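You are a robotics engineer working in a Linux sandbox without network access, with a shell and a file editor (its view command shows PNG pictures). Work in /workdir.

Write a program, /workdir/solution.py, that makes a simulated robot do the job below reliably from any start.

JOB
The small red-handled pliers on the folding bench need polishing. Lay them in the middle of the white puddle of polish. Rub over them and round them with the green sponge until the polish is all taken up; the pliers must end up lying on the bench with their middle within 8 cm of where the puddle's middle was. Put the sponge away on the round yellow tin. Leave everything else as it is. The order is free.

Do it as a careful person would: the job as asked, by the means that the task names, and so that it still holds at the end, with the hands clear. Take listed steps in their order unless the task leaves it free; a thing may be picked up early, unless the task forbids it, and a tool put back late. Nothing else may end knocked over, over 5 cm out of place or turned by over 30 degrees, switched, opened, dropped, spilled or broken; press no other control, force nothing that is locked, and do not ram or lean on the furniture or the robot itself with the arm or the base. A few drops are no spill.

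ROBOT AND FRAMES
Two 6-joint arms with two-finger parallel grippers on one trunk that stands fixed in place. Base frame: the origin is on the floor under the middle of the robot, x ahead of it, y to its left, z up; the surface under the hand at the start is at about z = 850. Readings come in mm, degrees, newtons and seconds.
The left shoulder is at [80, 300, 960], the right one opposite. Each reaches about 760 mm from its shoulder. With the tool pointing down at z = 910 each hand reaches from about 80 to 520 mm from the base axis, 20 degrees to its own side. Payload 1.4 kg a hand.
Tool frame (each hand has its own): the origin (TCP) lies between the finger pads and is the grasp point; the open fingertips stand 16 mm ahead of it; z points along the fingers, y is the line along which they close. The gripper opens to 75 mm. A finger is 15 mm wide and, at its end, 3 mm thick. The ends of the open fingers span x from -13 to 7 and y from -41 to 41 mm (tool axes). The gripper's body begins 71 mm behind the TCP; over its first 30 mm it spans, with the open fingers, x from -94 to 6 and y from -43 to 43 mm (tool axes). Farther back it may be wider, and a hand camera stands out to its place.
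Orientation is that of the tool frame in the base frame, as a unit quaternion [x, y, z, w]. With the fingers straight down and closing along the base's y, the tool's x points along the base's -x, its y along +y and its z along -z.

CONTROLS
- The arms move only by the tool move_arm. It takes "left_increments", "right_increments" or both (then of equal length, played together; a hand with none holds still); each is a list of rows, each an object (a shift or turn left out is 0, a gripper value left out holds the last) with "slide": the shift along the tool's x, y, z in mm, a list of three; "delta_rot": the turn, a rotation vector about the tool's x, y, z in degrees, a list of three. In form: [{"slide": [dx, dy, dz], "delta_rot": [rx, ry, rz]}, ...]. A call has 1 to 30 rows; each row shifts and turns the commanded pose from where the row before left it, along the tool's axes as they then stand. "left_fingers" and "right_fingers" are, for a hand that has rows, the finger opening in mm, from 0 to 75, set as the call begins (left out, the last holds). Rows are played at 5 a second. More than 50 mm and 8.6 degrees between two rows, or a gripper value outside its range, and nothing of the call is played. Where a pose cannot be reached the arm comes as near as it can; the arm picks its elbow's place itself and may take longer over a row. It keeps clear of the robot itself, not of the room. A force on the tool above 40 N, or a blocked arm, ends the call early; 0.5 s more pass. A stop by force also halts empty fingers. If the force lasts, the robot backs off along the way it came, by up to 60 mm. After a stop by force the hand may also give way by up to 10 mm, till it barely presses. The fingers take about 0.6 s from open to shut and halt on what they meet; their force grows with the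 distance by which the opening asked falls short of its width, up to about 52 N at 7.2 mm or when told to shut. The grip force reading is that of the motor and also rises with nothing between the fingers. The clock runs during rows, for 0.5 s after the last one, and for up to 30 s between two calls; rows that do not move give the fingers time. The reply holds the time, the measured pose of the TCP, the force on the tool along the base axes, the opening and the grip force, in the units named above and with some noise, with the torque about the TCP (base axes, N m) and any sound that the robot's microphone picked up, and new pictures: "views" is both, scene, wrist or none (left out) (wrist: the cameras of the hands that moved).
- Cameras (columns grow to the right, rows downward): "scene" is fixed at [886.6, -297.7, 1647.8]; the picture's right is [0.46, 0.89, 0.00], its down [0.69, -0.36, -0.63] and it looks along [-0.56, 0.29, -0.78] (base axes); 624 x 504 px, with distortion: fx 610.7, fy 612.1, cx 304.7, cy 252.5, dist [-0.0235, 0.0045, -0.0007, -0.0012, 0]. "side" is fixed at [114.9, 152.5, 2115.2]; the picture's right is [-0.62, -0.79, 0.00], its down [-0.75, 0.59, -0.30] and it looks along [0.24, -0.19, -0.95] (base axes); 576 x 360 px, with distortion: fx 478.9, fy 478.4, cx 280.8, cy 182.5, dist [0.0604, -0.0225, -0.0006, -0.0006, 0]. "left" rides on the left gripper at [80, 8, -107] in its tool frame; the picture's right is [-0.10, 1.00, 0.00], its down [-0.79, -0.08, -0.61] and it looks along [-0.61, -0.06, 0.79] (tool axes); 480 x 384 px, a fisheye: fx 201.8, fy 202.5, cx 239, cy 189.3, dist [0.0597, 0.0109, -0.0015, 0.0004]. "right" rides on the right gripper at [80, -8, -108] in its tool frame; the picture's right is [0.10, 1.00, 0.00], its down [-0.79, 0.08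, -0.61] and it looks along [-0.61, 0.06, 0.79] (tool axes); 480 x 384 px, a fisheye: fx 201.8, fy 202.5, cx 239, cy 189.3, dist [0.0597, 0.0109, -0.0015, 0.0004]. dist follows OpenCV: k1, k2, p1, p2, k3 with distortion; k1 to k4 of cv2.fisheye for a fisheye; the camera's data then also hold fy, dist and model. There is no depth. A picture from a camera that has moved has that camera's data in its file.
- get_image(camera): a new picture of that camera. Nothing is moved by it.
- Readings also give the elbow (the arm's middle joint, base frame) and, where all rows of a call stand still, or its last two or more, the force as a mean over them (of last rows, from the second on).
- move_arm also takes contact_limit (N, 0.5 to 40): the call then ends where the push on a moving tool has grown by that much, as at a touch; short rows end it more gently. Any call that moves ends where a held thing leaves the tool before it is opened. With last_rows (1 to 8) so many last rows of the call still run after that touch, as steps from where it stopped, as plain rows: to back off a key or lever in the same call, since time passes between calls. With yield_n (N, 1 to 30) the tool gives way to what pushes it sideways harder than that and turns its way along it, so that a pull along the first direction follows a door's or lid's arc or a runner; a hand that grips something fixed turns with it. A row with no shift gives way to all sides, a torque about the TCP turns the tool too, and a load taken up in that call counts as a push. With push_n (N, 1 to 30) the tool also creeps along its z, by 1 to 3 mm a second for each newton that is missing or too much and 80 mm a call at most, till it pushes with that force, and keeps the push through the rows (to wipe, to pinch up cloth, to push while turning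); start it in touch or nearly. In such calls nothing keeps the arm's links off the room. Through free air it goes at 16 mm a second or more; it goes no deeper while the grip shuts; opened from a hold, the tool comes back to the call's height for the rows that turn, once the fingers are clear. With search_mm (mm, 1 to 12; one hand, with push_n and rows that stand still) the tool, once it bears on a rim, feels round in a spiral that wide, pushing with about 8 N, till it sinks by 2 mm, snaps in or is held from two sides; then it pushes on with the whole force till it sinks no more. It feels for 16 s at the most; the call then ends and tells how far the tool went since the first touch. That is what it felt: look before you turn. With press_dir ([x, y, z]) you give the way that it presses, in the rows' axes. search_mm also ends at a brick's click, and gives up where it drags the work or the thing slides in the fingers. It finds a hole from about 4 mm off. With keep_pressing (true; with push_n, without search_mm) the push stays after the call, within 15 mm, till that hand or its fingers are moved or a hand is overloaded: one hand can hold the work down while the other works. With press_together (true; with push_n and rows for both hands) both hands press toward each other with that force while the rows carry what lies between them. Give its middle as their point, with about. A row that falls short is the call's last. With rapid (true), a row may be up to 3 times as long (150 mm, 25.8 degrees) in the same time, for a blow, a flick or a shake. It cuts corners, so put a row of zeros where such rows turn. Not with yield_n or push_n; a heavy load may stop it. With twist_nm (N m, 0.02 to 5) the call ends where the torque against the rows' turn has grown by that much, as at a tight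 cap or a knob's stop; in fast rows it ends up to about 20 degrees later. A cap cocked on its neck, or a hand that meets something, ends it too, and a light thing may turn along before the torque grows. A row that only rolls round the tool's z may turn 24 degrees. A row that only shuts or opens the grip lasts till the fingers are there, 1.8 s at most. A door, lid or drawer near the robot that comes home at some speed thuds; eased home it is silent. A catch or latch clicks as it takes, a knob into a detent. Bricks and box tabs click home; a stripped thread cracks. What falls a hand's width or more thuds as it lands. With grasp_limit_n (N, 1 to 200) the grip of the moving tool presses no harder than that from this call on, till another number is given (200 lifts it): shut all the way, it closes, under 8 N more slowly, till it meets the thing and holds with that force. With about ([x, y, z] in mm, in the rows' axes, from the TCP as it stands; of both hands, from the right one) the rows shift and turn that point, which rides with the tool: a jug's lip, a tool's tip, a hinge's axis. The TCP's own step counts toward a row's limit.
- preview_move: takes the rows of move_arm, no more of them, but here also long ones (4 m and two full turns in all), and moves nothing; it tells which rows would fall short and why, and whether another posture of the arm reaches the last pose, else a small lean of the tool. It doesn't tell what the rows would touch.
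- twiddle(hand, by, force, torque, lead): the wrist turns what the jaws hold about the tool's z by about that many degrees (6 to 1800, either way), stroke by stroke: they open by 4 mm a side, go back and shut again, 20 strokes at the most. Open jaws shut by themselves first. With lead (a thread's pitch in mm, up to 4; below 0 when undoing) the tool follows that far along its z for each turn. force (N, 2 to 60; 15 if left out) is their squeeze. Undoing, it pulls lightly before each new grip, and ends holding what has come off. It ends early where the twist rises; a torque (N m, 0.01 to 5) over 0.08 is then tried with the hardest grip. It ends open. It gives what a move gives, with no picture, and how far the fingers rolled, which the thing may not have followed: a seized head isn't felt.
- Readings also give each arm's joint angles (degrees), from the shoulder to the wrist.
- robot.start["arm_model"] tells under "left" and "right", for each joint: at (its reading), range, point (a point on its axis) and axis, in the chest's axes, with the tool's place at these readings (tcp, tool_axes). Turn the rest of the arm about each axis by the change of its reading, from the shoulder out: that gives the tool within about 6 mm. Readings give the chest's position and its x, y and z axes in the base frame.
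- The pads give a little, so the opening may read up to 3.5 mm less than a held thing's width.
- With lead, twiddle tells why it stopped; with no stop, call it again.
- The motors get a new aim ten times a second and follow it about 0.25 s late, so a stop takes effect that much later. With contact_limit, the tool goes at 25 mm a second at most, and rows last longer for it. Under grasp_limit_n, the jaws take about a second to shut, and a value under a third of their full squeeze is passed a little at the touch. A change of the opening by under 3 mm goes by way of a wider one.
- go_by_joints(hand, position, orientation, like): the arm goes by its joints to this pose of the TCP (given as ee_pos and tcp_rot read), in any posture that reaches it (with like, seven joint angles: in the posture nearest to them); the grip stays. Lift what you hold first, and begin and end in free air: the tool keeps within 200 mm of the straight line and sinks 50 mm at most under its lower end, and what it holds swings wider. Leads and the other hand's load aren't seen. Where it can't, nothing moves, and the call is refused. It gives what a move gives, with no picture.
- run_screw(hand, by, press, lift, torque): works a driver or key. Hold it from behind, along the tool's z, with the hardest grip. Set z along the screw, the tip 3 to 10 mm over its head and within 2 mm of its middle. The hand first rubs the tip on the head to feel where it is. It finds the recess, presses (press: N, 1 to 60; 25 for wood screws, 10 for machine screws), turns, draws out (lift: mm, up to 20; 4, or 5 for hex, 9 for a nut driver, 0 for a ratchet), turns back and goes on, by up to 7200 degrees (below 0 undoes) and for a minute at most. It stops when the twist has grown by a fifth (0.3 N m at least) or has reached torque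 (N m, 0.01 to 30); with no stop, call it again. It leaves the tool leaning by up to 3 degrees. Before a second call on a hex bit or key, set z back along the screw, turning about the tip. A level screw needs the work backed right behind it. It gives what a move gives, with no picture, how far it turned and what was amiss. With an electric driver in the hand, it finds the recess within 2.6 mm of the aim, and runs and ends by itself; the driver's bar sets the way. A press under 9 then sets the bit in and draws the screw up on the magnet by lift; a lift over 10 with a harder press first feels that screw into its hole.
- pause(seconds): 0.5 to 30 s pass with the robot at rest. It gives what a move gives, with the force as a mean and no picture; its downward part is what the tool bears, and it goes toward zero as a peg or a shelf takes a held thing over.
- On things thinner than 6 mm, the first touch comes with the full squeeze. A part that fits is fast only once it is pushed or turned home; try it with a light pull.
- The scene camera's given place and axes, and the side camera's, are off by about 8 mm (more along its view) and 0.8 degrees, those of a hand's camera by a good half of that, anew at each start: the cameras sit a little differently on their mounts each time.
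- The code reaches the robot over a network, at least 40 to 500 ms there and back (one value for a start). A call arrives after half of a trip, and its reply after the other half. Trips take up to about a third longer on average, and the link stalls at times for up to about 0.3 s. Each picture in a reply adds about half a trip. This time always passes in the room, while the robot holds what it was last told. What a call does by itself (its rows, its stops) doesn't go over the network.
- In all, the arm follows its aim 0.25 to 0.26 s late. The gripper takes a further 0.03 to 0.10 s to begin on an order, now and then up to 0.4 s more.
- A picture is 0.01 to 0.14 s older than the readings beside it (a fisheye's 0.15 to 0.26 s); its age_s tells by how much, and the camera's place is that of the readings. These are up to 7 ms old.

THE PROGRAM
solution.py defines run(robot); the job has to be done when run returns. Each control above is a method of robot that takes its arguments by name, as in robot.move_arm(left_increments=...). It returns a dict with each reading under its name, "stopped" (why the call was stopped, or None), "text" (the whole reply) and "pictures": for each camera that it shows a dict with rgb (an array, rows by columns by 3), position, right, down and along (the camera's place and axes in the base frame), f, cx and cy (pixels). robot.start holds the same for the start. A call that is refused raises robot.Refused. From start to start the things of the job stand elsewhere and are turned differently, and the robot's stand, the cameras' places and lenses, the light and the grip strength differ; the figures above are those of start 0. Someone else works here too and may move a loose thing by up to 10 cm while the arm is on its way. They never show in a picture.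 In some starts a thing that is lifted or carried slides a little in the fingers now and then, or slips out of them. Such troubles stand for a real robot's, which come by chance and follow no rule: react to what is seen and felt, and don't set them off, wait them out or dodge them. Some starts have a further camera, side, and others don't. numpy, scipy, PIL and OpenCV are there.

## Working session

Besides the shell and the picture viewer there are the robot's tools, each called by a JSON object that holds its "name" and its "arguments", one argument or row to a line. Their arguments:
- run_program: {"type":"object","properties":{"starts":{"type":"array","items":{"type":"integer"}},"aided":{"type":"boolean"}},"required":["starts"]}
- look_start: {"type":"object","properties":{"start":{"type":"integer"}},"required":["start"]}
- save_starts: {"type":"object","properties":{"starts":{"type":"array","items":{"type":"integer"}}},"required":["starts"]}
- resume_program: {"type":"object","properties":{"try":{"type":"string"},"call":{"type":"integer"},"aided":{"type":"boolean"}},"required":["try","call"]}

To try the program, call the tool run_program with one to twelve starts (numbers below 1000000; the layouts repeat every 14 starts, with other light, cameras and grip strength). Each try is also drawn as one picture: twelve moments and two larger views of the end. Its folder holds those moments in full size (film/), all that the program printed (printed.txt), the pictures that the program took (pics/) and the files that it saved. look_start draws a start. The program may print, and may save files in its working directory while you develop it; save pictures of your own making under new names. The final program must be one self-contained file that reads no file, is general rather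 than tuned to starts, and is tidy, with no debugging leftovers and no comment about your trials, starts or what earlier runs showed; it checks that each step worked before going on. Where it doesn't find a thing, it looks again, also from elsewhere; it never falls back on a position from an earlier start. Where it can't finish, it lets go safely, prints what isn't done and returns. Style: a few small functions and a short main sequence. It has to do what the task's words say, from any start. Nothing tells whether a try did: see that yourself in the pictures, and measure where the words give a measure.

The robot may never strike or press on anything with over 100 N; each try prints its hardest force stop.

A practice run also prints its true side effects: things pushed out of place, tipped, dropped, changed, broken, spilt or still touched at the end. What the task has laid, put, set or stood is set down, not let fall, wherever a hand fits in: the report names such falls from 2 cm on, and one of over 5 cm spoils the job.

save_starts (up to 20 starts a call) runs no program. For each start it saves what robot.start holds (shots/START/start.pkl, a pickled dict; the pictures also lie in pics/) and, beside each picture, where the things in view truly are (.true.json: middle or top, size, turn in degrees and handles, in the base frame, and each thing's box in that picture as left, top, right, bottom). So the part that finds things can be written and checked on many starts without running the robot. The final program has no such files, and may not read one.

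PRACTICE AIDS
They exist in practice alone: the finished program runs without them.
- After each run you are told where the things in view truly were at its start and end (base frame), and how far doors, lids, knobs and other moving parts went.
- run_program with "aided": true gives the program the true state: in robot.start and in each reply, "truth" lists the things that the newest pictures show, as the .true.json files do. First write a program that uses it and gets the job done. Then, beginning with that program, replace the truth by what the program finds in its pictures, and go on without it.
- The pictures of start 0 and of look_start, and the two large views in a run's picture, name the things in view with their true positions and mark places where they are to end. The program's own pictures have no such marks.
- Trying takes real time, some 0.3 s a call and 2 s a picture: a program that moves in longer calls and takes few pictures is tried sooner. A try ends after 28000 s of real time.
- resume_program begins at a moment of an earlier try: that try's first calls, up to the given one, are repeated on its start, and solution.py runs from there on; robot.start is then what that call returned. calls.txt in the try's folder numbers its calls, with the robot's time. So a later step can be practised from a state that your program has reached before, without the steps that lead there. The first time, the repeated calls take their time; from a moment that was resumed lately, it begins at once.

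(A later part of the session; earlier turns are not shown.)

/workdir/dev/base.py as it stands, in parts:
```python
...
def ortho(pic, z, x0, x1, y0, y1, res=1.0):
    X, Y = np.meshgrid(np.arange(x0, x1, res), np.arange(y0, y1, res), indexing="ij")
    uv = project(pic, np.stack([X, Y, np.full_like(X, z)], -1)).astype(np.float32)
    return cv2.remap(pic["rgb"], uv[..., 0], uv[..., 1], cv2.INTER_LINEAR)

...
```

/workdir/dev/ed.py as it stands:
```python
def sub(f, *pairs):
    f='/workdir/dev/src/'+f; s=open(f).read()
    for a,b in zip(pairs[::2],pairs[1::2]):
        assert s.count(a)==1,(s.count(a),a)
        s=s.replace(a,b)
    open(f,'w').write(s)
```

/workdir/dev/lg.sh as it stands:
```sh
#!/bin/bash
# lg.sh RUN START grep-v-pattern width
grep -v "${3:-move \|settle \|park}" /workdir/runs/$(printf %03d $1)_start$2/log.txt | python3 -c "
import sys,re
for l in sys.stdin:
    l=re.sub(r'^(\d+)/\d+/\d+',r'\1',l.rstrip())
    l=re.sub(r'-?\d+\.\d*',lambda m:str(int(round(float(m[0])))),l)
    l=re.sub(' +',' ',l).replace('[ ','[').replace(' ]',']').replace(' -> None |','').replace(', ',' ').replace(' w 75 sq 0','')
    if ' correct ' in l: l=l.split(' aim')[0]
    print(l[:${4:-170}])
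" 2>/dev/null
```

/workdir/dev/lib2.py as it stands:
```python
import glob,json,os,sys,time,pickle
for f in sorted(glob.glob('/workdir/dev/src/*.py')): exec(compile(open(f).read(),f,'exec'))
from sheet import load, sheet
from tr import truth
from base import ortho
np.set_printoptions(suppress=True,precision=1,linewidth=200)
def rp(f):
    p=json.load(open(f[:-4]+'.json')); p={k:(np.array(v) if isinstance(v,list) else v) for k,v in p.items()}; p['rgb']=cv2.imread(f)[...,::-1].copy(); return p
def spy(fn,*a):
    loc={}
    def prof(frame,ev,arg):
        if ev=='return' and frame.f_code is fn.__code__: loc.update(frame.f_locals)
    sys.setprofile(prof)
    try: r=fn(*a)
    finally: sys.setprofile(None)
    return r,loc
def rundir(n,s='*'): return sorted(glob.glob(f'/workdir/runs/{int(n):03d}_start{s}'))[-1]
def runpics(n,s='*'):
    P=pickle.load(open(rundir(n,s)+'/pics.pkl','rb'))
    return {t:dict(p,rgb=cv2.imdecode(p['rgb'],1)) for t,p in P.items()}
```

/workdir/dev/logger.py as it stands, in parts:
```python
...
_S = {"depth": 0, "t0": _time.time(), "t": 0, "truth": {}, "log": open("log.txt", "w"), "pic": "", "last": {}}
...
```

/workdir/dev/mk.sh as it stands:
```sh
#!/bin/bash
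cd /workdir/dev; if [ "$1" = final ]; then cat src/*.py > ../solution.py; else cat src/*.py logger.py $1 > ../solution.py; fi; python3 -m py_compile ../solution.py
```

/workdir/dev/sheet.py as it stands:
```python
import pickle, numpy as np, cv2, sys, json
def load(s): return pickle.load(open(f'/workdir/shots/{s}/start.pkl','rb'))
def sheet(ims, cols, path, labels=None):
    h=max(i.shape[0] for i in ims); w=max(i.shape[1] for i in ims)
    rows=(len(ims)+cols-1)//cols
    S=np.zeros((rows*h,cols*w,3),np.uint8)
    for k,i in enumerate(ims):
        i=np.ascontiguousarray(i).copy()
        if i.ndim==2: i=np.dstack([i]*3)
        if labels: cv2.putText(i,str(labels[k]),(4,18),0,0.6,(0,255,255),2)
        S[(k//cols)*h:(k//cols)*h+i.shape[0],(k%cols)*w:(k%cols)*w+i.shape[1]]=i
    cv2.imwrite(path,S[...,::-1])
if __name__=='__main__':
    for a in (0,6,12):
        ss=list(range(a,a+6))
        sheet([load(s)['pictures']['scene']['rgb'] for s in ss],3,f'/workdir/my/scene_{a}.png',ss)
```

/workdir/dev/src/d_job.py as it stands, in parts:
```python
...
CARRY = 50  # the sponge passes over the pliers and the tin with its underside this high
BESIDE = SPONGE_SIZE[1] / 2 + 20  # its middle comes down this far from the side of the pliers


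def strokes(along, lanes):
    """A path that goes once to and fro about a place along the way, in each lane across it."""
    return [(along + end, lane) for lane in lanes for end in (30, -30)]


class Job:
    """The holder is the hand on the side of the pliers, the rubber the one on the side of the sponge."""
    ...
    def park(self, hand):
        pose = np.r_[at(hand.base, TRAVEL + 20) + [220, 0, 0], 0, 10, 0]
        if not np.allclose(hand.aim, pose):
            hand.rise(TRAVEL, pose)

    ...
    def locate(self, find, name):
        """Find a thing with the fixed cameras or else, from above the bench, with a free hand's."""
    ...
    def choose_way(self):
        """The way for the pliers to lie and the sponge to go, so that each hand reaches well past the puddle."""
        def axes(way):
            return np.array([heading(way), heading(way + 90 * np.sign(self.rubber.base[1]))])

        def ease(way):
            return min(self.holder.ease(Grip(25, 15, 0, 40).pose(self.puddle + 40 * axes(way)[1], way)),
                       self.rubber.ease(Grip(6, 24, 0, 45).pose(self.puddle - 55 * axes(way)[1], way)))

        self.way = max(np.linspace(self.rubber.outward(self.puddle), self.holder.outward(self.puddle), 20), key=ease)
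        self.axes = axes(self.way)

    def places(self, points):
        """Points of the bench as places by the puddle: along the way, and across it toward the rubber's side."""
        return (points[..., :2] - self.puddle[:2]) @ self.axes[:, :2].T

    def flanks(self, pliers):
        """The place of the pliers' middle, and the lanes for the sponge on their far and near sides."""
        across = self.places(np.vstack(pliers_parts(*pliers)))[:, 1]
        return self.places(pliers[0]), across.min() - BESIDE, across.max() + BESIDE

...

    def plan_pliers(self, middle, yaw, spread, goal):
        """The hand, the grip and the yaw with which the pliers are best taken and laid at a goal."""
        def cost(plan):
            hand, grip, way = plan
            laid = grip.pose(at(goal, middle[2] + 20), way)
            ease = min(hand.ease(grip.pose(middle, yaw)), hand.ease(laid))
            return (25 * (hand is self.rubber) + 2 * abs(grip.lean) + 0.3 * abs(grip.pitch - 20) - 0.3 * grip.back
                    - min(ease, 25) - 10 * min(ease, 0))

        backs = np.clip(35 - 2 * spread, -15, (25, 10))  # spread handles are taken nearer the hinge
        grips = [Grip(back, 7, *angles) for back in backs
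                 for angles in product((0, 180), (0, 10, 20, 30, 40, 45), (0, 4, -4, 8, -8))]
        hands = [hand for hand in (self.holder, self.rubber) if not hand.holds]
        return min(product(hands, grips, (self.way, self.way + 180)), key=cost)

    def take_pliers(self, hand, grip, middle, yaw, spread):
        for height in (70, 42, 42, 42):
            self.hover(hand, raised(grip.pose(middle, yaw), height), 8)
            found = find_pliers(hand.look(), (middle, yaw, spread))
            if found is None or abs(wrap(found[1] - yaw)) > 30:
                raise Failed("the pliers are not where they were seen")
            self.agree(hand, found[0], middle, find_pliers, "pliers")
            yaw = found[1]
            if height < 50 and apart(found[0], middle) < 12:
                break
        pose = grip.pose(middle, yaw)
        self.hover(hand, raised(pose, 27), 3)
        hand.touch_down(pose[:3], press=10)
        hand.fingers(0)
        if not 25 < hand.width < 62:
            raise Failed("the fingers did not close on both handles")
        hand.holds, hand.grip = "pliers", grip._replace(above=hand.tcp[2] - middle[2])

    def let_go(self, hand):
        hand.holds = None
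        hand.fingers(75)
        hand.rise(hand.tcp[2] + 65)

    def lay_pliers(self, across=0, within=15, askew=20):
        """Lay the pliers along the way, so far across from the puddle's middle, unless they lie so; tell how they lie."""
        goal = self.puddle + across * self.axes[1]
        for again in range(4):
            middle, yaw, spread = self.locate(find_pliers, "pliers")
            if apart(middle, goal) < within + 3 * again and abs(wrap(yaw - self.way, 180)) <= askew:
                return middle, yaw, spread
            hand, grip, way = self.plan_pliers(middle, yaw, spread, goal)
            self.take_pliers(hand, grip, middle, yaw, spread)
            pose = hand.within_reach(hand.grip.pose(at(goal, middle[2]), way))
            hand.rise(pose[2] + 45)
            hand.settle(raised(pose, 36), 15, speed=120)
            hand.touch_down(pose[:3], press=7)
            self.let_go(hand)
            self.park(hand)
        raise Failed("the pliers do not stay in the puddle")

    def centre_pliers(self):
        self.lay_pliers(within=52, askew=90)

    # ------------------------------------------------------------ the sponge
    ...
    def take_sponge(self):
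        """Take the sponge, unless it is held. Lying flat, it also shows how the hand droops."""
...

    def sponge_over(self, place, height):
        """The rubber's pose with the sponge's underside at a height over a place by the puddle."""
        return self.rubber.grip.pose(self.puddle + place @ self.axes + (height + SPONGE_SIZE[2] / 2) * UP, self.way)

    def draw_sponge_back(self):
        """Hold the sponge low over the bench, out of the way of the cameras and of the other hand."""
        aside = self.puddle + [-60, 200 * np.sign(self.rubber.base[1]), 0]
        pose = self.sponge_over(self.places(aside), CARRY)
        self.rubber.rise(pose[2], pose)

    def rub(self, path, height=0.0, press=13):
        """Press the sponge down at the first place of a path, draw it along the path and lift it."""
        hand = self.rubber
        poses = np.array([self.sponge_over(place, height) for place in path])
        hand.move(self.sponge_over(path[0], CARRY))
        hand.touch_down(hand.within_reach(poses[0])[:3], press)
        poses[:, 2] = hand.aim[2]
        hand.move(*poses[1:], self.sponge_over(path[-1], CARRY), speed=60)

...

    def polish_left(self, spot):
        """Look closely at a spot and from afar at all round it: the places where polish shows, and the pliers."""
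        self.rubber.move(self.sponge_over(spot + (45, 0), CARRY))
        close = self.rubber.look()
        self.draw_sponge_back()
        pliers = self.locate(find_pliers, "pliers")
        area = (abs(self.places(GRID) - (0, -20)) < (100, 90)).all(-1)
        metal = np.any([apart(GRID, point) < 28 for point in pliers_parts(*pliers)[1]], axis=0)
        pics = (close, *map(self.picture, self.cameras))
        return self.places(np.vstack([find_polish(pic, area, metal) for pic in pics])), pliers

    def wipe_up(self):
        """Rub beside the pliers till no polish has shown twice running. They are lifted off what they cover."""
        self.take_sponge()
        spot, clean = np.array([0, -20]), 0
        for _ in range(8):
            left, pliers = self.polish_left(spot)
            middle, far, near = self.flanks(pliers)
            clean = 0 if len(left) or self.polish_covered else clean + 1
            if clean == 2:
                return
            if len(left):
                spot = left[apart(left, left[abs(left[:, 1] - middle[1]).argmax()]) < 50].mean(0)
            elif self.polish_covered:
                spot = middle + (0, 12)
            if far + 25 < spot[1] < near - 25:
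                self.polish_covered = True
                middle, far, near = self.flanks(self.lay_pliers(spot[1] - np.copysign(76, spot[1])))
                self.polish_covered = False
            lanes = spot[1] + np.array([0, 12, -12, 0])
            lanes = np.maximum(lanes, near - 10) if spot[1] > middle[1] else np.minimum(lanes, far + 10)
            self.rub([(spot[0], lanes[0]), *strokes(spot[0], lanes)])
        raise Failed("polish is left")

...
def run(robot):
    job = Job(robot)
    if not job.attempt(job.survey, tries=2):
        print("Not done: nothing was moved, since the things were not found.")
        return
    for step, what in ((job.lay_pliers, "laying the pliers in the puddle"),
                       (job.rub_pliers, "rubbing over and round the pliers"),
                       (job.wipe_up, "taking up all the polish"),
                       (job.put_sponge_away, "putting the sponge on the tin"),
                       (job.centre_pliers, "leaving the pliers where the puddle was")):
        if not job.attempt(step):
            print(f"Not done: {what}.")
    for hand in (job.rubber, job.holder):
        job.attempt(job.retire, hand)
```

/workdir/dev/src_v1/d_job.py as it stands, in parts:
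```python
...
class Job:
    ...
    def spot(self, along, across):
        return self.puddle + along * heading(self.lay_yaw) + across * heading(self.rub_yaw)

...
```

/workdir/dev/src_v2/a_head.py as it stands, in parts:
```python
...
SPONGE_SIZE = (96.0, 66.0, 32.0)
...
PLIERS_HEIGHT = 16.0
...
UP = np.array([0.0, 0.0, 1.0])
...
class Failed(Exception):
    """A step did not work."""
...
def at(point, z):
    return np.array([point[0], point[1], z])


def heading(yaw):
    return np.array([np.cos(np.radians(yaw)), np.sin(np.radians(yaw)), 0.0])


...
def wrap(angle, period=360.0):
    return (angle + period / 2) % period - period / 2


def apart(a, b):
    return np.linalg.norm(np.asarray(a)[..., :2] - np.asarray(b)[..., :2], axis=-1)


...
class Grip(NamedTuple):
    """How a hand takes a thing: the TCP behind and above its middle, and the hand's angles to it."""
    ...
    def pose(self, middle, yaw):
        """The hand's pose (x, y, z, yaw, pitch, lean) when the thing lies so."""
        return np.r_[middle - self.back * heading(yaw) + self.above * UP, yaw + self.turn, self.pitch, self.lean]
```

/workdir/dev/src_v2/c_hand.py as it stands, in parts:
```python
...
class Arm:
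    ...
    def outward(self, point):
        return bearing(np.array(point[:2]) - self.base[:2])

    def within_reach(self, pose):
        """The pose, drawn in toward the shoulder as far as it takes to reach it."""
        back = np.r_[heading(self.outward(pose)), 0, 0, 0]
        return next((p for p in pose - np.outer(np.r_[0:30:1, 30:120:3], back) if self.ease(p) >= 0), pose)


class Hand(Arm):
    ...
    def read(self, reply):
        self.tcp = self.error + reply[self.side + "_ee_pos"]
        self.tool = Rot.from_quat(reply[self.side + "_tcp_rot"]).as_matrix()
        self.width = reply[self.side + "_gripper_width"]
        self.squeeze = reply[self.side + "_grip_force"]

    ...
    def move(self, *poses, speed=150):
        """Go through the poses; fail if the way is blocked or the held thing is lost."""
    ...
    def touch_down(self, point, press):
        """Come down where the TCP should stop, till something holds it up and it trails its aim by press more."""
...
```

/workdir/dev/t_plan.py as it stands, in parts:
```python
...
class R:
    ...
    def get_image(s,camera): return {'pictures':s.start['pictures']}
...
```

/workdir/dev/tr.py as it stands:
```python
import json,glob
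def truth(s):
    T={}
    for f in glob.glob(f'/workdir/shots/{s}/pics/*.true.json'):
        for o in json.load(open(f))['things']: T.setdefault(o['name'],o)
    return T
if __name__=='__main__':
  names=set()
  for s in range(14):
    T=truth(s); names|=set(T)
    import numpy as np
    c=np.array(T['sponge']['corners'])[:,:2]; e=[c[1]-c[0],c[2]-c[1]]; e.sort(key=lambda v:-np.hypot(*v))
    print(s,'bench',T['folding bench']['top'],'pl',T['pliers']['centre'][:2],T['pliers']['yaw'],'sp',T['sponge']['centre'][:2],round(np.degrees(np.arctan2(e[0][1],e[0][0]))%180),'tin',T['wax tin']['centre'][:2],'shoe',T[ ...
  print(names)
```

```bash
cd /workdir/dev; grep -n "STEADYING =\|lay_yaw =\|rub_yaw =\|lay_yaw, self.rub_yaw =" src_v1/*.py; for a in "010_start0 58" "010_start6 81" "010_start1 194"; do set -- $a; echo $1; awk -F/ -v n=$2 '$1<=n' /workdir/runs/$1/log.txt | grep "right.*aim" | tail -1 | cut -c1-200;  awk -F/ -v n=$2 '$1<=n' /workdir/runs/$1/log.txt | grep "left.*aim\| rub " | tail -2 | cut -c1-200; awk -F/ -v n=$2 '$1>n' /workdir/runs/$1/log.txt | grep "left.*aim" | head -1 | cut -c1-200; done; for r in 009_start3 010_start7; do grep -m1 -B3 -A6 " rub (" /workdir/runs/$r/log.txt | cut -c1-170; done; ls /workdir/runs/017_start3/film /workdir/runs/017_start3
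```

```text
src_v1/d_job.py:5:STEADYING = Grip(back=48, above=7, turn=0, pitch=35)  # far back on the handles, out of the sponge's way
src_v1/d_job.py:75:        self.rub_yaw = self.rubber.outward(self.puddle)
src_v1/d_job.py:76:        self.lay_yaw = self.rub_yaw - 90 * np.sign(self.holder.base[1])
010_start0
57/79/146       fingers right 0 -> None | aim [ 545.2 -181.6  847.6   47.4   35.     0. ] lag [ 0.2  2.6 21.1] w 53.4 sq 35.2 F [1.4, -0.8, 8.4]
46/64/108         move left -> None | aim [458.  -41.  916.  -41.7  49.    0. ] lag [-1.1  1.1  0.5] w 30.0 sq 12.7 F [-4.0, 3.7, -0.7]
57/79/146   rub  ((30,0),(72,0),(30,0),(72,0),(45,0)) 16.0
59/83/158     move left -> None | aim [458.  -41.  916.  -41.7  49.    0. ] lag [ 1.3  2.  -1.6] w 30.0 sq 13.2 F [4.4, -3.6, 0.3]
010_start6
76/109/189       fingers right 0 -> None | aim [504.7 -19.  841.5  56.3  35.    0. ] lag [ 2.5  4.5 30.9] w 52.6 sq 37.3 F [-0.8, -3.0, 10.2]
80/119/223     move left -> None | aim [589.9  17.7 924.  -33.1  35.    0. ] lag [-76.5  19.5  -7.8] w 29.2 sq 11.3 F [-17.4, 13.6, 18.7]
80/119/223   rub  ((55,-78),(15,-78),(55,-78))
82/122/232     move left -> None | aim [403.9  87.7 916.  -33.1  35.    0. ] lag [ 6.5 -1.9 -4. ] w 29.2 sq 11.3 F [3.7, -1.1, -0.1]
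010_start1
193/355/810     look right -> <193_right> | aim [419.9   2.  985.   40.   25.    0. ] lag [ 186.9 -270.  -101.5] w 74.7 sq 0.1 F [9.2, -1.0, 0.3] cam [-2.7  6.4  2.6]
186/344/790   look left -> <186_left> | aim [ 406.2 1021.4 1023.     2.    35.     0. ] lag [ 239.8 -770.3 -116.2] w 74.0 sq 0.1 F [-3.0, -5.5, 2.3] cam [-1.1  0.4 -1.6]
187/350/801     move left -> None | aim [279.9 299.9 985.    0.   10.    0. ] lag [ -55.8 -469.8 -111.4] w 74.5 sq 0.0 F [-1.8, 7.8, -1.1]
207/378/848       move left -> None | aim [435.8 163.1 985.  -20.   25.    0. ] lag [-200.8 -367.6 -102.9] w 74.5 sq 0.0 F [0.6, -1.2, -1.2]
/workdir/runs/017_start3:
calls.txt
film
film.png
log.txt
pics
pics.pkl
printed.txt
solution.py

/workdir/runs/017_start3/film:
00_0s.png
01_8s.png
02_42s.png
03_69s.png
04_97s.png
05_132s.png
06_168s.png
07_208s.png
08_236s.png
09_271s.png
10_290s.png
11_291s.png
```

View /workdir/runs/010_start7/film.png

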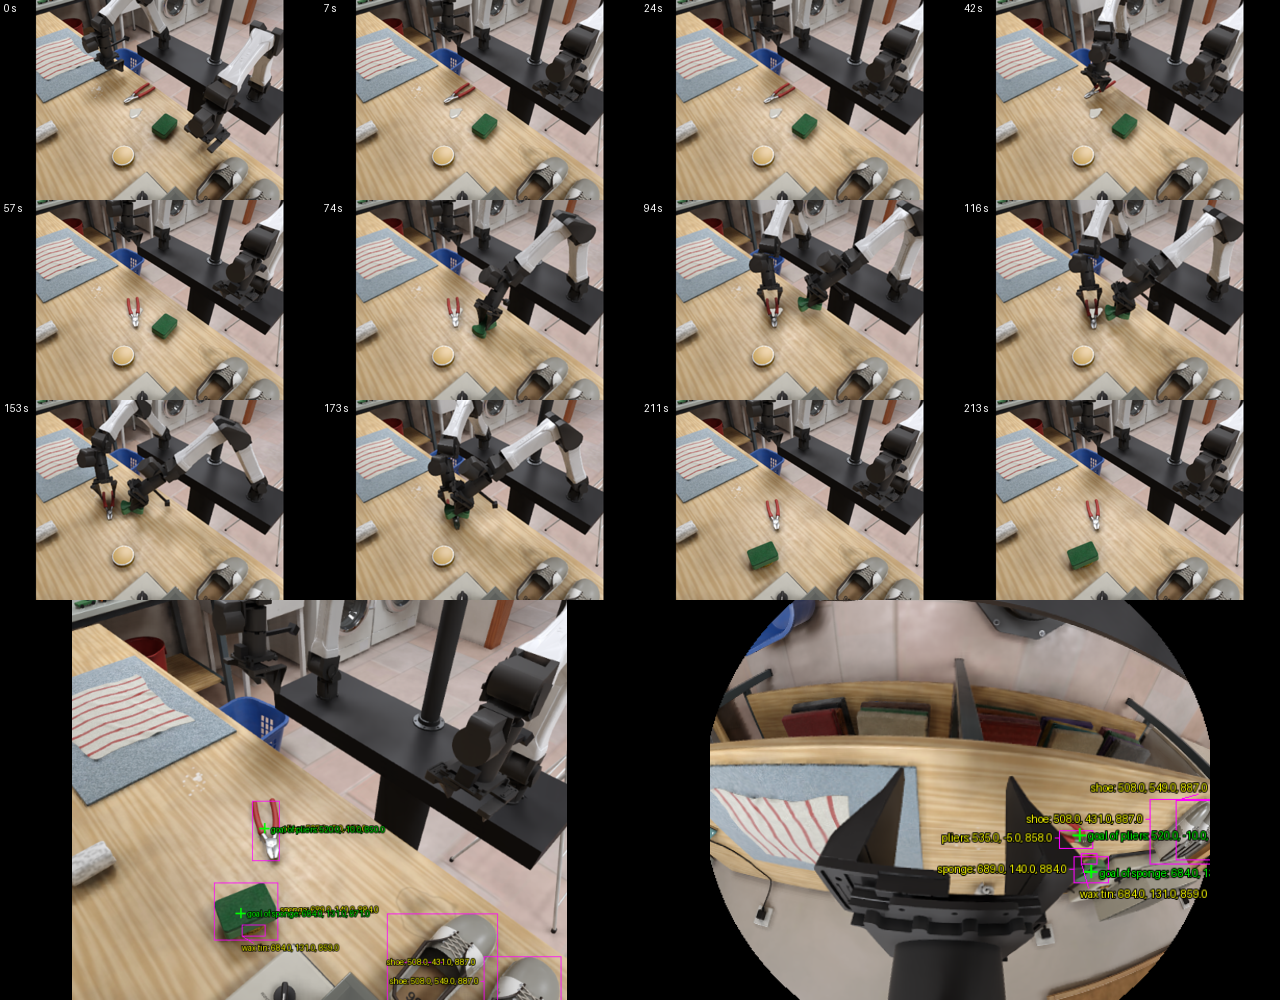

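```bash
cd /workdir/dev; cp -r src src_v3; cat > /tmp/e.py <<'EOF'
from ed import sub
s=open('/workdir/dev/src/d_job.py').read()
old=s[s.index('    def rub(self'):s.index('    def polish_left')]
sub('d_job.py',old,'''    def rub(self, path, height=0.0, press=13, turn=0.0):
        """Press the sponge down at the first place of a path, draw it along the path and lift it."""
        hand = self.rubber
        poses = np.array([self.sponge_over(place, height, turn) for place in path])
        hand.move(self.sponge_over(path[0], CARRY, turn))
        hand.touch_down(hand.within_reach(poses[0])[:3], press)
        poses[:, 2] = hand.aim[2]
        hand.move(*poses[1:], self.sponge_over(path[-1], CARRY, turn), speed=60)

    def rub_over(self):
        """The holder steadies one end of the pliers while the sponge rubs the other, then turns them along the way."""
        hand = self.holder
        self.take_sponge()
        middle, yaw, spread = self.lay_pliers(self.crosswise, within=30)
        grip = STEADYING[int(abs(wrap(yaw - self.crosswise)) > 90)]
        self.take_pliers(hand, grip, middle, yaw, spread)
        path = grip.pose(middle, yaw)[:3] + np.outer((135, *(116, 154) * 5, 135), heading(yaw + grip.turn))
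        self.rub(self.places(path), PLIERS_HEIGHT, press=7, turn=self.rubber.outward(self.puddle) - self.way)
        self.draw_sponge_back()
        hand.move(hand.grip.pose(at(self.puddle, middle[2]), self.way + grip.turn), speed=40)
        self.let_go(hand)
        self.park(hand)

    def rub_round(self):
        """Rub along the far side of the pliers, in circles on their middle, and close along their near side."""
        self.take_sponge()
        middle, far, _ = self.flanks(self.lay_pliers(self.way, within=30, askew=25))
        self.rub([(0, far), *strokes(-5, [far + 12] * 2), (0, far)])
        self.rub([middle, *(middle + 16 * heading(a)[:2] for a in range(0, 720, 60)), middle], PLIERS_HEIGHT, press=6)
        self.draw_sponge_back()
        middle, _, near = self.flanks(self.locate(find_pliers, "pliers"))
        abreast = np.clip(middle[0], -30, 30)
        self.rub([(abreast, max(near, 45)), (abreast, -15), *strokes(-5, (-7, 3, 15, 3))])

''',
'''    def sponge_over(self, place, height):
        """The rubber's pose with the sponge's underside at a height over a place by the puddle."""
        return self.rubber.grip.pose(self.puddle + place @ self.axes + (height + SPONGE_SIZE[2] / 2) * UP, self.way)
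''','''    def sponge_over(self, place, height, turn=0.0):
        """The rubber's pose with the sponge's underside at a height over a place by the puddle."""
        middle = self.puddle + place @ self.axes + (height + SPONGE_SIZE[2] / 2) * UP
        return self.rubber.grip.pose(middle, self.way + turn)
''',
'''        self.axes = axes(self.way)
''','''        self.axes = axes(self.way)
        self.crosswise = self.rubber.outward(self.puddle) + 80 * np.sign(self.rubber.base[1])
''',
'def plan_pliers(self, middle, yaw, spread, goal):','def plan_pliers(self, middle, yaw, spread, goal, line):',
'are best taken and laid at a goal.','are best taken and laid along a line at a goal.',
'(self.way, self.way + 180)), key=cost)','(line, line + 180)), key=cost)',
'''        if not 25 < hand.width < 62:
            raise Failed("the fingers did not close on both handles")''','''        if not (14 if grip.back < -30 else 25) < hand.width < 62:
            raise Failed("the fingers did not close on the whole width of the pliers")''',
'''    def lay_pliers(self, across=0, within=15, askew=20):
        """Lay the pliers along the way, so far across from the puddle's middle, unless they lie so; tell how they lie."""
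''','''    def lay_pliers(self, line, across=0, within=15, askew=20):
        """Lay the pliers along a line, so far across from the puddle's middle, unless they lie so; tell how they lie."""
''',
'''            if apart(middle, goal) < within + 3 * again and abs(wrap(yaw - self.way, 180)) <= askew:
''','''            if apart(middle, goal) < within + 3 * again and max(abs(wrap(yaw - line, 180)), 4 * spread) <= askew:
''',
'self.plan_pliers(middle, yaw, spread, goal)','self.plan_pliers(middle, yaw, spread, goal, line)',
'''    def centre_pliers(self):
        self.lay_pliers(within=52, askew=90)
''','''    def lay_in_puddle(self):
        self.lay_pliers(self.crosswise)

    def centre_pliers(self):
        self.lay_pliers(self.way, within=52, askew=90)
''',
'self.lay_pliers(spot[1] - ','self.lay_pliers(self.way, spot[1] - ',
'''((job.lay_pliers, "laying the pliers in the puddle"),
                       (job.rub_pliers, "rubbing over and round the pliers"),''','''((job.lay_in_puddle, "laying the pliers in the puddle"),
                       (job.rub_over, "rubbing over the pliers"),
                       (job.rub_round, "rubbing round the pliers"),''',
'''from the side of the pliers
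''','''from the side of the pliers
STEADYING = Grip(66, 7, 0, 45), Grip(-50, 7, 180, 45)  # at the ends of the handles, or at the head
''')
EOF
PYTHONPATH=. python3 /tmp/e.py
cat > x_over.py <<'EOF'

_rub = Job.rub
def _rub2(self, path, height=0.0, press=13, turn=0.0):
    if not height: return _rub(self, path, height, press)
    hand = self.rubber
    poses = np.array([self.sponge_over(place, height, turn) for place in path])
    hand.move(self.sponge_over(path[0], CARRY, turn))
    hand.touch_down(hand.within_reach(poses[0])[:3], press)
    poses[:, 2] = hand.aim[2]
    ax = np.array([heading(self.crosswise), heading(self.crosswise + 90), UP]) if press == 7 else np.vstack([self.axes, UP])
    for i, p in enumerate(poses):
        hand.move(p, speed=60)
        T = {o["name"]: np.array(o["centre"]) for o in _S["last"].get("truth", []) if "centre" in o}
        if "sponge" not in T or "pliers" not in T or i == 1:
            for c in ("scene", "side"): T.update({o["name"]: np.array(o["centre"]) for o in self.robot.get_image(camera=c)["truth"] if "centre" in o})
        print("OVER", press, _S["n"], *[(k, ax @ (T[k] - self.puddle)) for k in ("sponge", "pliers") if k in T], file=_S["log"], flush=True)
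    hand.move(self.sponge_over(path[-1], CARRY, turn), speed=60)
    if press == 6: raise SystemExit
Job.rub = _rub2
_run3 = run
def run(robot):
    try: _run3(robot)
    except SystemExit: pass
EOF
./mk.sh x_over.py
```

```text
(no output)
```

{"name": "run_program", "arguments": {
  "starts": [14,15,22,23],
  "aided": true
}}

```text
start 14: the program ran to its end; ended at 247 s after 131 calls; force stops 0; side effects: wax sponge is still touched; picture: runs/019_start14/film.png
truly, at the start (base frame, mm): pliers middle [454.0, -261.0, 858.0], turned 3.0 degrees; folding bench top [738.0, -400.0, 850.0], turned -90.0 degrees; sponge middle [462.0, 93.0, 866.0]; wax tin middle [687.0, 18.0, 859.0], turned 64.0 degrees; shoe middle [558.0, 281.0, 887.0], turned -90.0 degrees; shoe middle [558.0, 399.0, 887.0], turned -90.0 degrees; shoe dryer dial middle [788.0, 155.0, 914.0], turned to 0.0 degrees (shut 0.0, open 90.0)
truly, at the end (base frame, mm): pliers middle [560.0, -188.0, 858.0], turned -43.0 degrees; folding bench top [738.0, -400.0, 850.0], turned -90.0 degrees; sponge middle [547.0, -152.0, 903.0]; wax tin middle [687.0, 18.0, 859.0], turned 64.0 degrees; shoe dryer dial middle [788.0, 155.0, 914.0], turned to 0.0 degrees (shut 0.0, open 90.0); rolled socks middle [900.0, -300.0, 880.0], turned 0.0 degrees; shoe middle [558.0, 281.0, 887.0], turned -90.0 degrees
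truly, parts that move: shoe dryer dial turns from 0 (shut) to 90 (open) degrees: 0 at the start, 0 to 0 on the way, 0 at the end
Trouble: the pliers slipped out of the right hand.

start 15: the program ran to its end; ended at 206 s after 137 calls; force stops 0; side effects: wax sponge is still touched; picture: runs/019_start15/film.png
truly, at the start (base frame, mm): pliers middle [404.0, -184.0, 858.0], turned -166.0 degrees; folding bench top [688.0, -250.0, 850.0], turned -90.0 degrees; sponge middle [474.0, 156.0, 866.0]; wax tin middle [594.0, 300.0, 859.0], turned 160.0 degrees; shoe middle [508.0, 431.0, 887.0], turned -90.0 degrees; shoe middle [508.0, 549.0, 887.0], turned -90.0 degrees; shoe dryer dial middle [738.0, 305.0, 914.0], turned to 0.0 degrees (shut 0.0, open 90.0); ironing pad middle [578.0, -650.0, 854.0], turned -90.0 degrees; tea towel middle [578.0, -653.0, 859.0], its own corners [[429.0, -456.0, 859.0], [429.0, -818.0, 862.0], [709.0, -837.0, 860.0], [708.0, -476.0, 865.0]], 100% lying open
truly, at the end (base frame, mm): pliers middle [529.0, -5.0, 858.0], turned -173.0 degrees; folding bench top [688.0, -250.0, 850.0], turned -90.0 degrees; sponge middle [526.0, -17.0, 897.0]; wax tin middle [594.0, 300.0, 859.0], turned 160.0 degrees; rolled socks middle [850.0, -150.0, 880.0], turned 0.0 degrees; shoe dryer dial middle [738.0, 305.0, 914.0], turned to 0.0 degrees (shut 0.0, open 90.0)
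truly, parts that move: shoe dryer dial turns from 0 (shut) to 90 (open) degrees: 0 at the start, 0 to 0 on the way, 0 at the end
Trouble: the pliers are not where they were seen.

start 22: the program ran to its end; ended at 216 s after 132 calls; force stops 0; side effects: wax sponge is still touched; picture: runs/019_start22/film.png
truly, at the start (base frame, mm): pliers middle [494.0, -184.0, 858.0], turned 92.0 degrees; folding bench top [738.0, -250.0, 850.0], turned -90.0 degrees; sponge middle [436.0, 196.0, 866.0]; wax tin middle [570.0, 276.0, 859.0], turned 26.0 degrees; shoe middle [558.0, 431.0, 887.0], turned -90.0 degrees; shoe middle [558.0, 549.0, 887.0], turned -90.0 degrees; shoe dryer dial middle [788.0, 305.0, 914.0], turned to 0.0 degrees (shut 0.0, open 90.0); ironing pad middle [628.0, -650.0, 854.0], turned -90.0 degrees; tea towel middle [628.0, -653.0, 859.0], its own corners [[479.0, -456.0, 859.0], [479.0, -818.0, 862.0], [759.0, -837.0, 860.0], [758.0, -476.0, 865.0]], 100% lying open
truly, at the end (base frame, mm): pliers middle [592.0, -25.0, 858.0], turned 14.0 degrees; folding bench top [738.0, -250.0, 850.0], turned -90.0 degrees; sponge middle [571.0, -22.0, 899.0]; wax tin middle [570.0, 276.0, 859.0], turned 26.0 degrees; rolled socks middle [900.0, -150.0, 880.0], turned 0.0 degrees; shoe dryer dial middle [788.0, 305.0, 914.0], turned to 0.0 degrees (shut 0.0, open 90.0)
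truly, parts that move: shoe dryer dial turns from 0 (shut) to 90 (open) degrees: 0 at the start, 0 to 0 on the way, 0 at the end

start 23: the program ran to its end; ended at 209 s after 128 calls; force stops 0; side effects: wax sponge is still touched; picture: runs/019_start23/film.png
truly, at the start (base frame, mm): pliers middle [548.0, -188.0, 858.0], turned -116.0 degrees; folding bench top [688.0, -200.0, 850.0], turned -90.0 degrees; sponge middle [507.0, 209.0, 866.0]; wax tin middle [561.0, 339.0, 859.0], turned 59.0 degrees; shoe middle [508.0, 481.0, 887.0], turned -90.0 degrees; shoe middle [508.0, 599.0, 887.0], turned -90.0 degrees; shoe dryer dial middle [738.0, 355.0, 914.0], turned to 0.0 degrees (shut 0.0, open 90.0); ironing pad middle [578.0, -600.0, 854.0], turned -90.0 degrees; tea towel middle [578.0, -603.0, 859.0], its own corners [[429.0, -406.0, 859.0], [429.0, -768.0, 862.0], [709.0, -787.0, 860.0], [708.0, -426.0, 865.0]], 100% lying open
truly, at the end (base frame, mm): pliers middle [502.0, 57.0, 858.0], turned -169.0 degrees; folding bench top [688.0, -200.0, 850.0], turned -90.0 degrees; sponge middle [511.0, 28.0, 911.0]; wax tin middle [561.0, 339.0, 859.0], turned 59.0 degrees; rolled socks middle [850.0, -100.0, 880.0], turned 0.0 degrees; shoe dryer dial middle [738.0, 355.0, 914.0], turned to 0.0 degrees (shut 0.0, open 90.0); ironing pad middle [578.0, -600.0, 854.0], turned -90.0 degrees; tea towel middle [578.0, -603.0, 859.0], its own corners [[429.0, -406.0, 859.0], [429.0, -768.0, 862.0], [709.0, -787.0, 860.0], [708.0, -426.0, 865.0]], 100% lying open
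truly, parts that move: shoe dryer dial turns from 0 (shut) to 90 (open) degrees: 0 at the start, 0 to 0 on the way, 0 at the end
Trouble: the pliers slipped out of the right hand.
```

```bash
cd /workdir/runs; for d in 019_start*; do echo $d; for p in 7 6; do grep "OVER $p" $d/log.txt | head -7 | sed "s/array//g; s/np.float64//g; s/np.int64//g; s/[(),']//g; s/  */ /g; s/\.[0-9]*//g"; done; done
```

```text
019_start14
OVER 7 83 sponge [61 26 29 ] pliers [-11 -12 8 ]
OVER 7 86 sponge [57 24 29 ] pliers [-11 -12 8 ]
OVER 7 87 sponge [64 27 29 ] pliers [-11 -12 8 ]
OVER 7 88 sponge [57 24 28 ] pliers [-11 -12 8 ]
OVER 7 89 sponge [64 26 29 ] pliers [-11 -12 8 ]
OVER 7 90 sponge [57 24 28 ] pliers [-11 -12 8 ]
OVER 7 91 sponge [64 26 29 ] pliers [-11 -12 8 ]
OVER 6 115 sponge [-10 -24 32 ] pliers [ 7 -41 8 ]
OVER 6 118 sponge [-10 -24 32 ] pliers [ 7 -41 8 ]
OVER 6 119 sponge [ -9 -20 33 ] pliers [ 8 -41 8 ]
OVER 6 120 sponge [ -9 -19 33 ] pliers [ 8 -41 8 ]
OVER 6 121 sponge [ -9 -20 32 ] pliers [ 8 -41 8 ]
OVER 6 122 sponge [ -9 -26 32 ] pliers [ 8 -42 8 ]
OVER 6 123 sponge [ -9 -26 32 ] pliers [ 8 -42 8 ]
019_start15
OVER 7 90 sponge [78 24 31 ] pliers [10 22 8 ]
OVER 7 93 sponge [76 23 30 ] pliers [10 22 8 ]
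OVER 7 94 sponge [82 23 30 ] pliers [10 22 8 ]
OVER 7 95 sponge [78 23 30 ] pliers [10 22 8 ]
OVER 7 96 sponge [81 22 30 ] pliers [10 22 8 ]
OVER 7 97 sponge [78 23 30 ] pliers [10 22 8 ]
OVER 7 98 sponge [82 23 30 ] pliers [10 22 8 ]
OVER 6 121 sponge [ -5 -11 31 ] pliers [-7 4 8 ]
OVER 6 124 sponge [ 5 -12 32 ] pliers [2 2 8 ]
OVER 6 125 sponge [ 5 -9 31 ] pliers [2 3 8 ]
OVER 6 126 sponge [-4 -0 31 ] pliers [-5 11 8 ]
OVER 6 127 sponge [-10 -4 31 ] pliers [-10 10 8 ]
OVER 6 128 sponge [ -9 -15 32 ] pliers [-11 1 8 ]
OVER 6 129 sponge [ -0 -23 32 ] pliers [-5 -5 8 ]
019_start22
OVER 7 84 sponge [54 5 31 ] pliers [-10 -5 8 ]
OVER 7 87 sponge [51 4 30 ] pliers [-10 -5 8 ]
OVER 7 88 sponge [56 4 31 ] pliers [-8 -6 8 ]
OVER 7 89 sponge [54 0 30 ] pliers [-8 -6 8 ]
OVER 7 90 sponge [60 1 32 ] pliers [-8 -6 8 ]
OVER 7 91 sponge [56 0 31 ] pliers [-8 -6 8 ]
OVER 7 92 sponge [60 1 32 ] pliers [-8 -6 8 ]
OVER 6 116 sponge [-12 -19 32 ] pliers [-12 -18 8 ]
OVER 6 119 sponge [ 0 -21 33 ] pliers [ 0 -21 8 ]
OVER 6 120 sponge [ -2 -16 32 ] pliers [ 0 -19 8 ]
OVER 6 121 sponge [-10 -7 32 ] pliers [ -6 -10 8 ]
OVER 6 122 sponge [-16 -10 33 ] pliers [-11 -11 8 ]
OVER 6 123 sponge [-17 -22 33 ] pliers [ -9 -19 8 ]
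OVER 6 124 sponge [ -7 -32 33 ] pliers [ -0 -30 8 ]
019_start23
OVER 7 80 sponge [ 94 -10 32 ] pliers [26 1 8 ]
OVER 7 83 sponge [ 92 -12 31 ] pliers [26 1 8 ]
OVER 7 84 sponge [ 97 -12 31 ] pliers [26 1 8 ]
OVER 7 85 sponge [ 92 -12 31 ] pliers [26 1 8 ]
OVER 7 86 sponge [ 97 -12 31 ] pliers [26 1 8 ]
OVER 7 87 sponge [ 93 -13 31 ] pliers [26 1 8 ]
OVER 7 88 sponge [ 97 -12 31 ] pliers [26 1 8 ]
OVER 6 112 sponge [ 4 -14 38 ] pliers [11 5 8 ]
OVER 6 115 sponge [ 15 -15 35 ] pliers [14 4 8 ]
OVER 6 116 sponge [13 -8 34 ] pliers [14 8 8 ]
OVER 6 117 sponge [ 5 -3 34 ] pliers [ 8 13 8 ]
OVER 6 118 sponge [-6 -9 35 ] pliers [-3 8 8 ]
OVER 6 119 sponge [ -2 -22 35 ] pliers [-2 2 8 ]
OVER 6 120 sponge [ 6 -30 35 ] pliers [ 0 -3 8 ]
```

```bash
cd /workdir/dev; python3 - <<'EOF'
from lib2 import *
ims=[];lab=[]
for c,o in (('scene',-1),('side',0)):
  for s,n in ((14,86),(15,93),(22,87),(23,83)):
    P=runpics(19,s); x,y={0:(570,-160),8:(570,-10),9:(520,40)}.get(s%14,(520,-10))
    ims.append(ortho(P[f'{n+o}_{c}'],900,x-220,x+140,y-200,y+200,1.1)); lab.append(f'{s} {c}')
sheet(ims,4,'/workdir/my/a.png',lab)
EOF
for s in 14 23; do ./lg.sh 19 $s "settle \|park\|correct\|sponge\|tin\|look" 150 | grep -B6 -A1 "slipped"; done
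```

```text
42 move right aim [578 -160 852 36 30 0] lag [1 0 11] F [2 0 5]
42 touch_down right [578 -161 865] aim [578 -160 852 36 30 0] lag [1 0 11] F [2 0 5]
44 TRUE pliers [592 -162 858] [36 1]
44 fingers right 0 aim [578 -160 852 36 30 0] lag [0 1 11] w 53 sq 36 F [-5 -1 2]
45 !! text (call 45): stopped in row 5 (right hand): the held thing left the tool; the commanded pose is now the measured one
45 TRUE pliers [579 -168 858] [37 1]
45 !! move: the pliers slipped out of the right hand
45 stand_back
20 TRUE pliers [544 -192 892] [-116 4]
20 move right aim [558 -164 908 63 40 0] lag [-4 -1 -11] w 54 sq 36 F [-4 0 -3]
21 TRUE pliers [507 32 884] [-130 3]
21 move right aim [524 61 899 50 40 0] lag [-3 -5 -8] w 54 sq 36 F [-10 -6 -4]
22 !! text (call 22): stopped in row 3 (right hand): the held thing left the tool; the commanded pose is now the measured one
22 TRUE pliers [499 40 858] [-137 1]
22 !! move: the pliers slipped out of the right hand
22 stand_back
```

View /workdir/my/a.png

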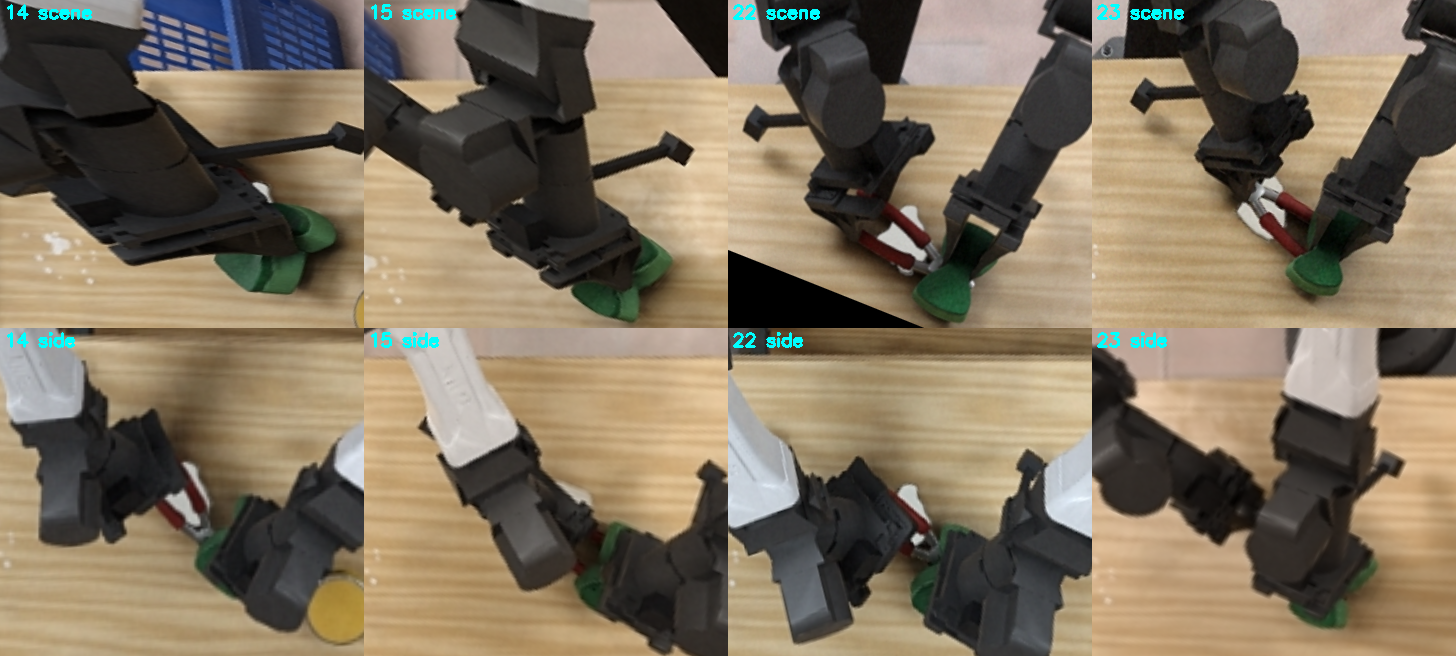

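```bash
cd /workdir/dev; cat > /tmp/e.py <<'EOF'
from ed import sub
sub('d_job.py','''        path = grip.pose(middle, yaw)[:3] + np.outer((135, *(116, 154) * 5, 135), heading(yaw + grip.turn))
        self.rub(self.places(path), PLIERS_HEIGHT, press=7, turn=self.rubber.outward(self.puddle) - self.way)
''','''        stroke = self.places(grip.pose(middle, yaw)[:3] + np.outer((112, 178), heading(yaw + grip.turn)))
        for _ in range(5):
            self.rub(stroke, PLIERS_HEIGHT, press=6, turn=self.rubber.outward(self.puddle) - self.way)
''')
EOF
PYTHONPATH=. python3 /tmp/e.py
python3 - <<'EOF'
s=open('x_over.py').read()
s=s.replace('if press == 7 else','if len(path) == 2 else').replace('if press == 6: raise','if len(path) > 2: raise').replace('"OVER", press','"OVER", len(path)').replace(' or i == 1:',':')
open('x_over.py','w').write(s.replace('    if len(path) > 2: raise SystemExit\n','').replace('if not height: return _rub(self, path, height, press)','if len(path) > 2: return _rub(self, path, height, press)'))
EOF
./mk.sh x_over.py
```

```text
(no output)
```

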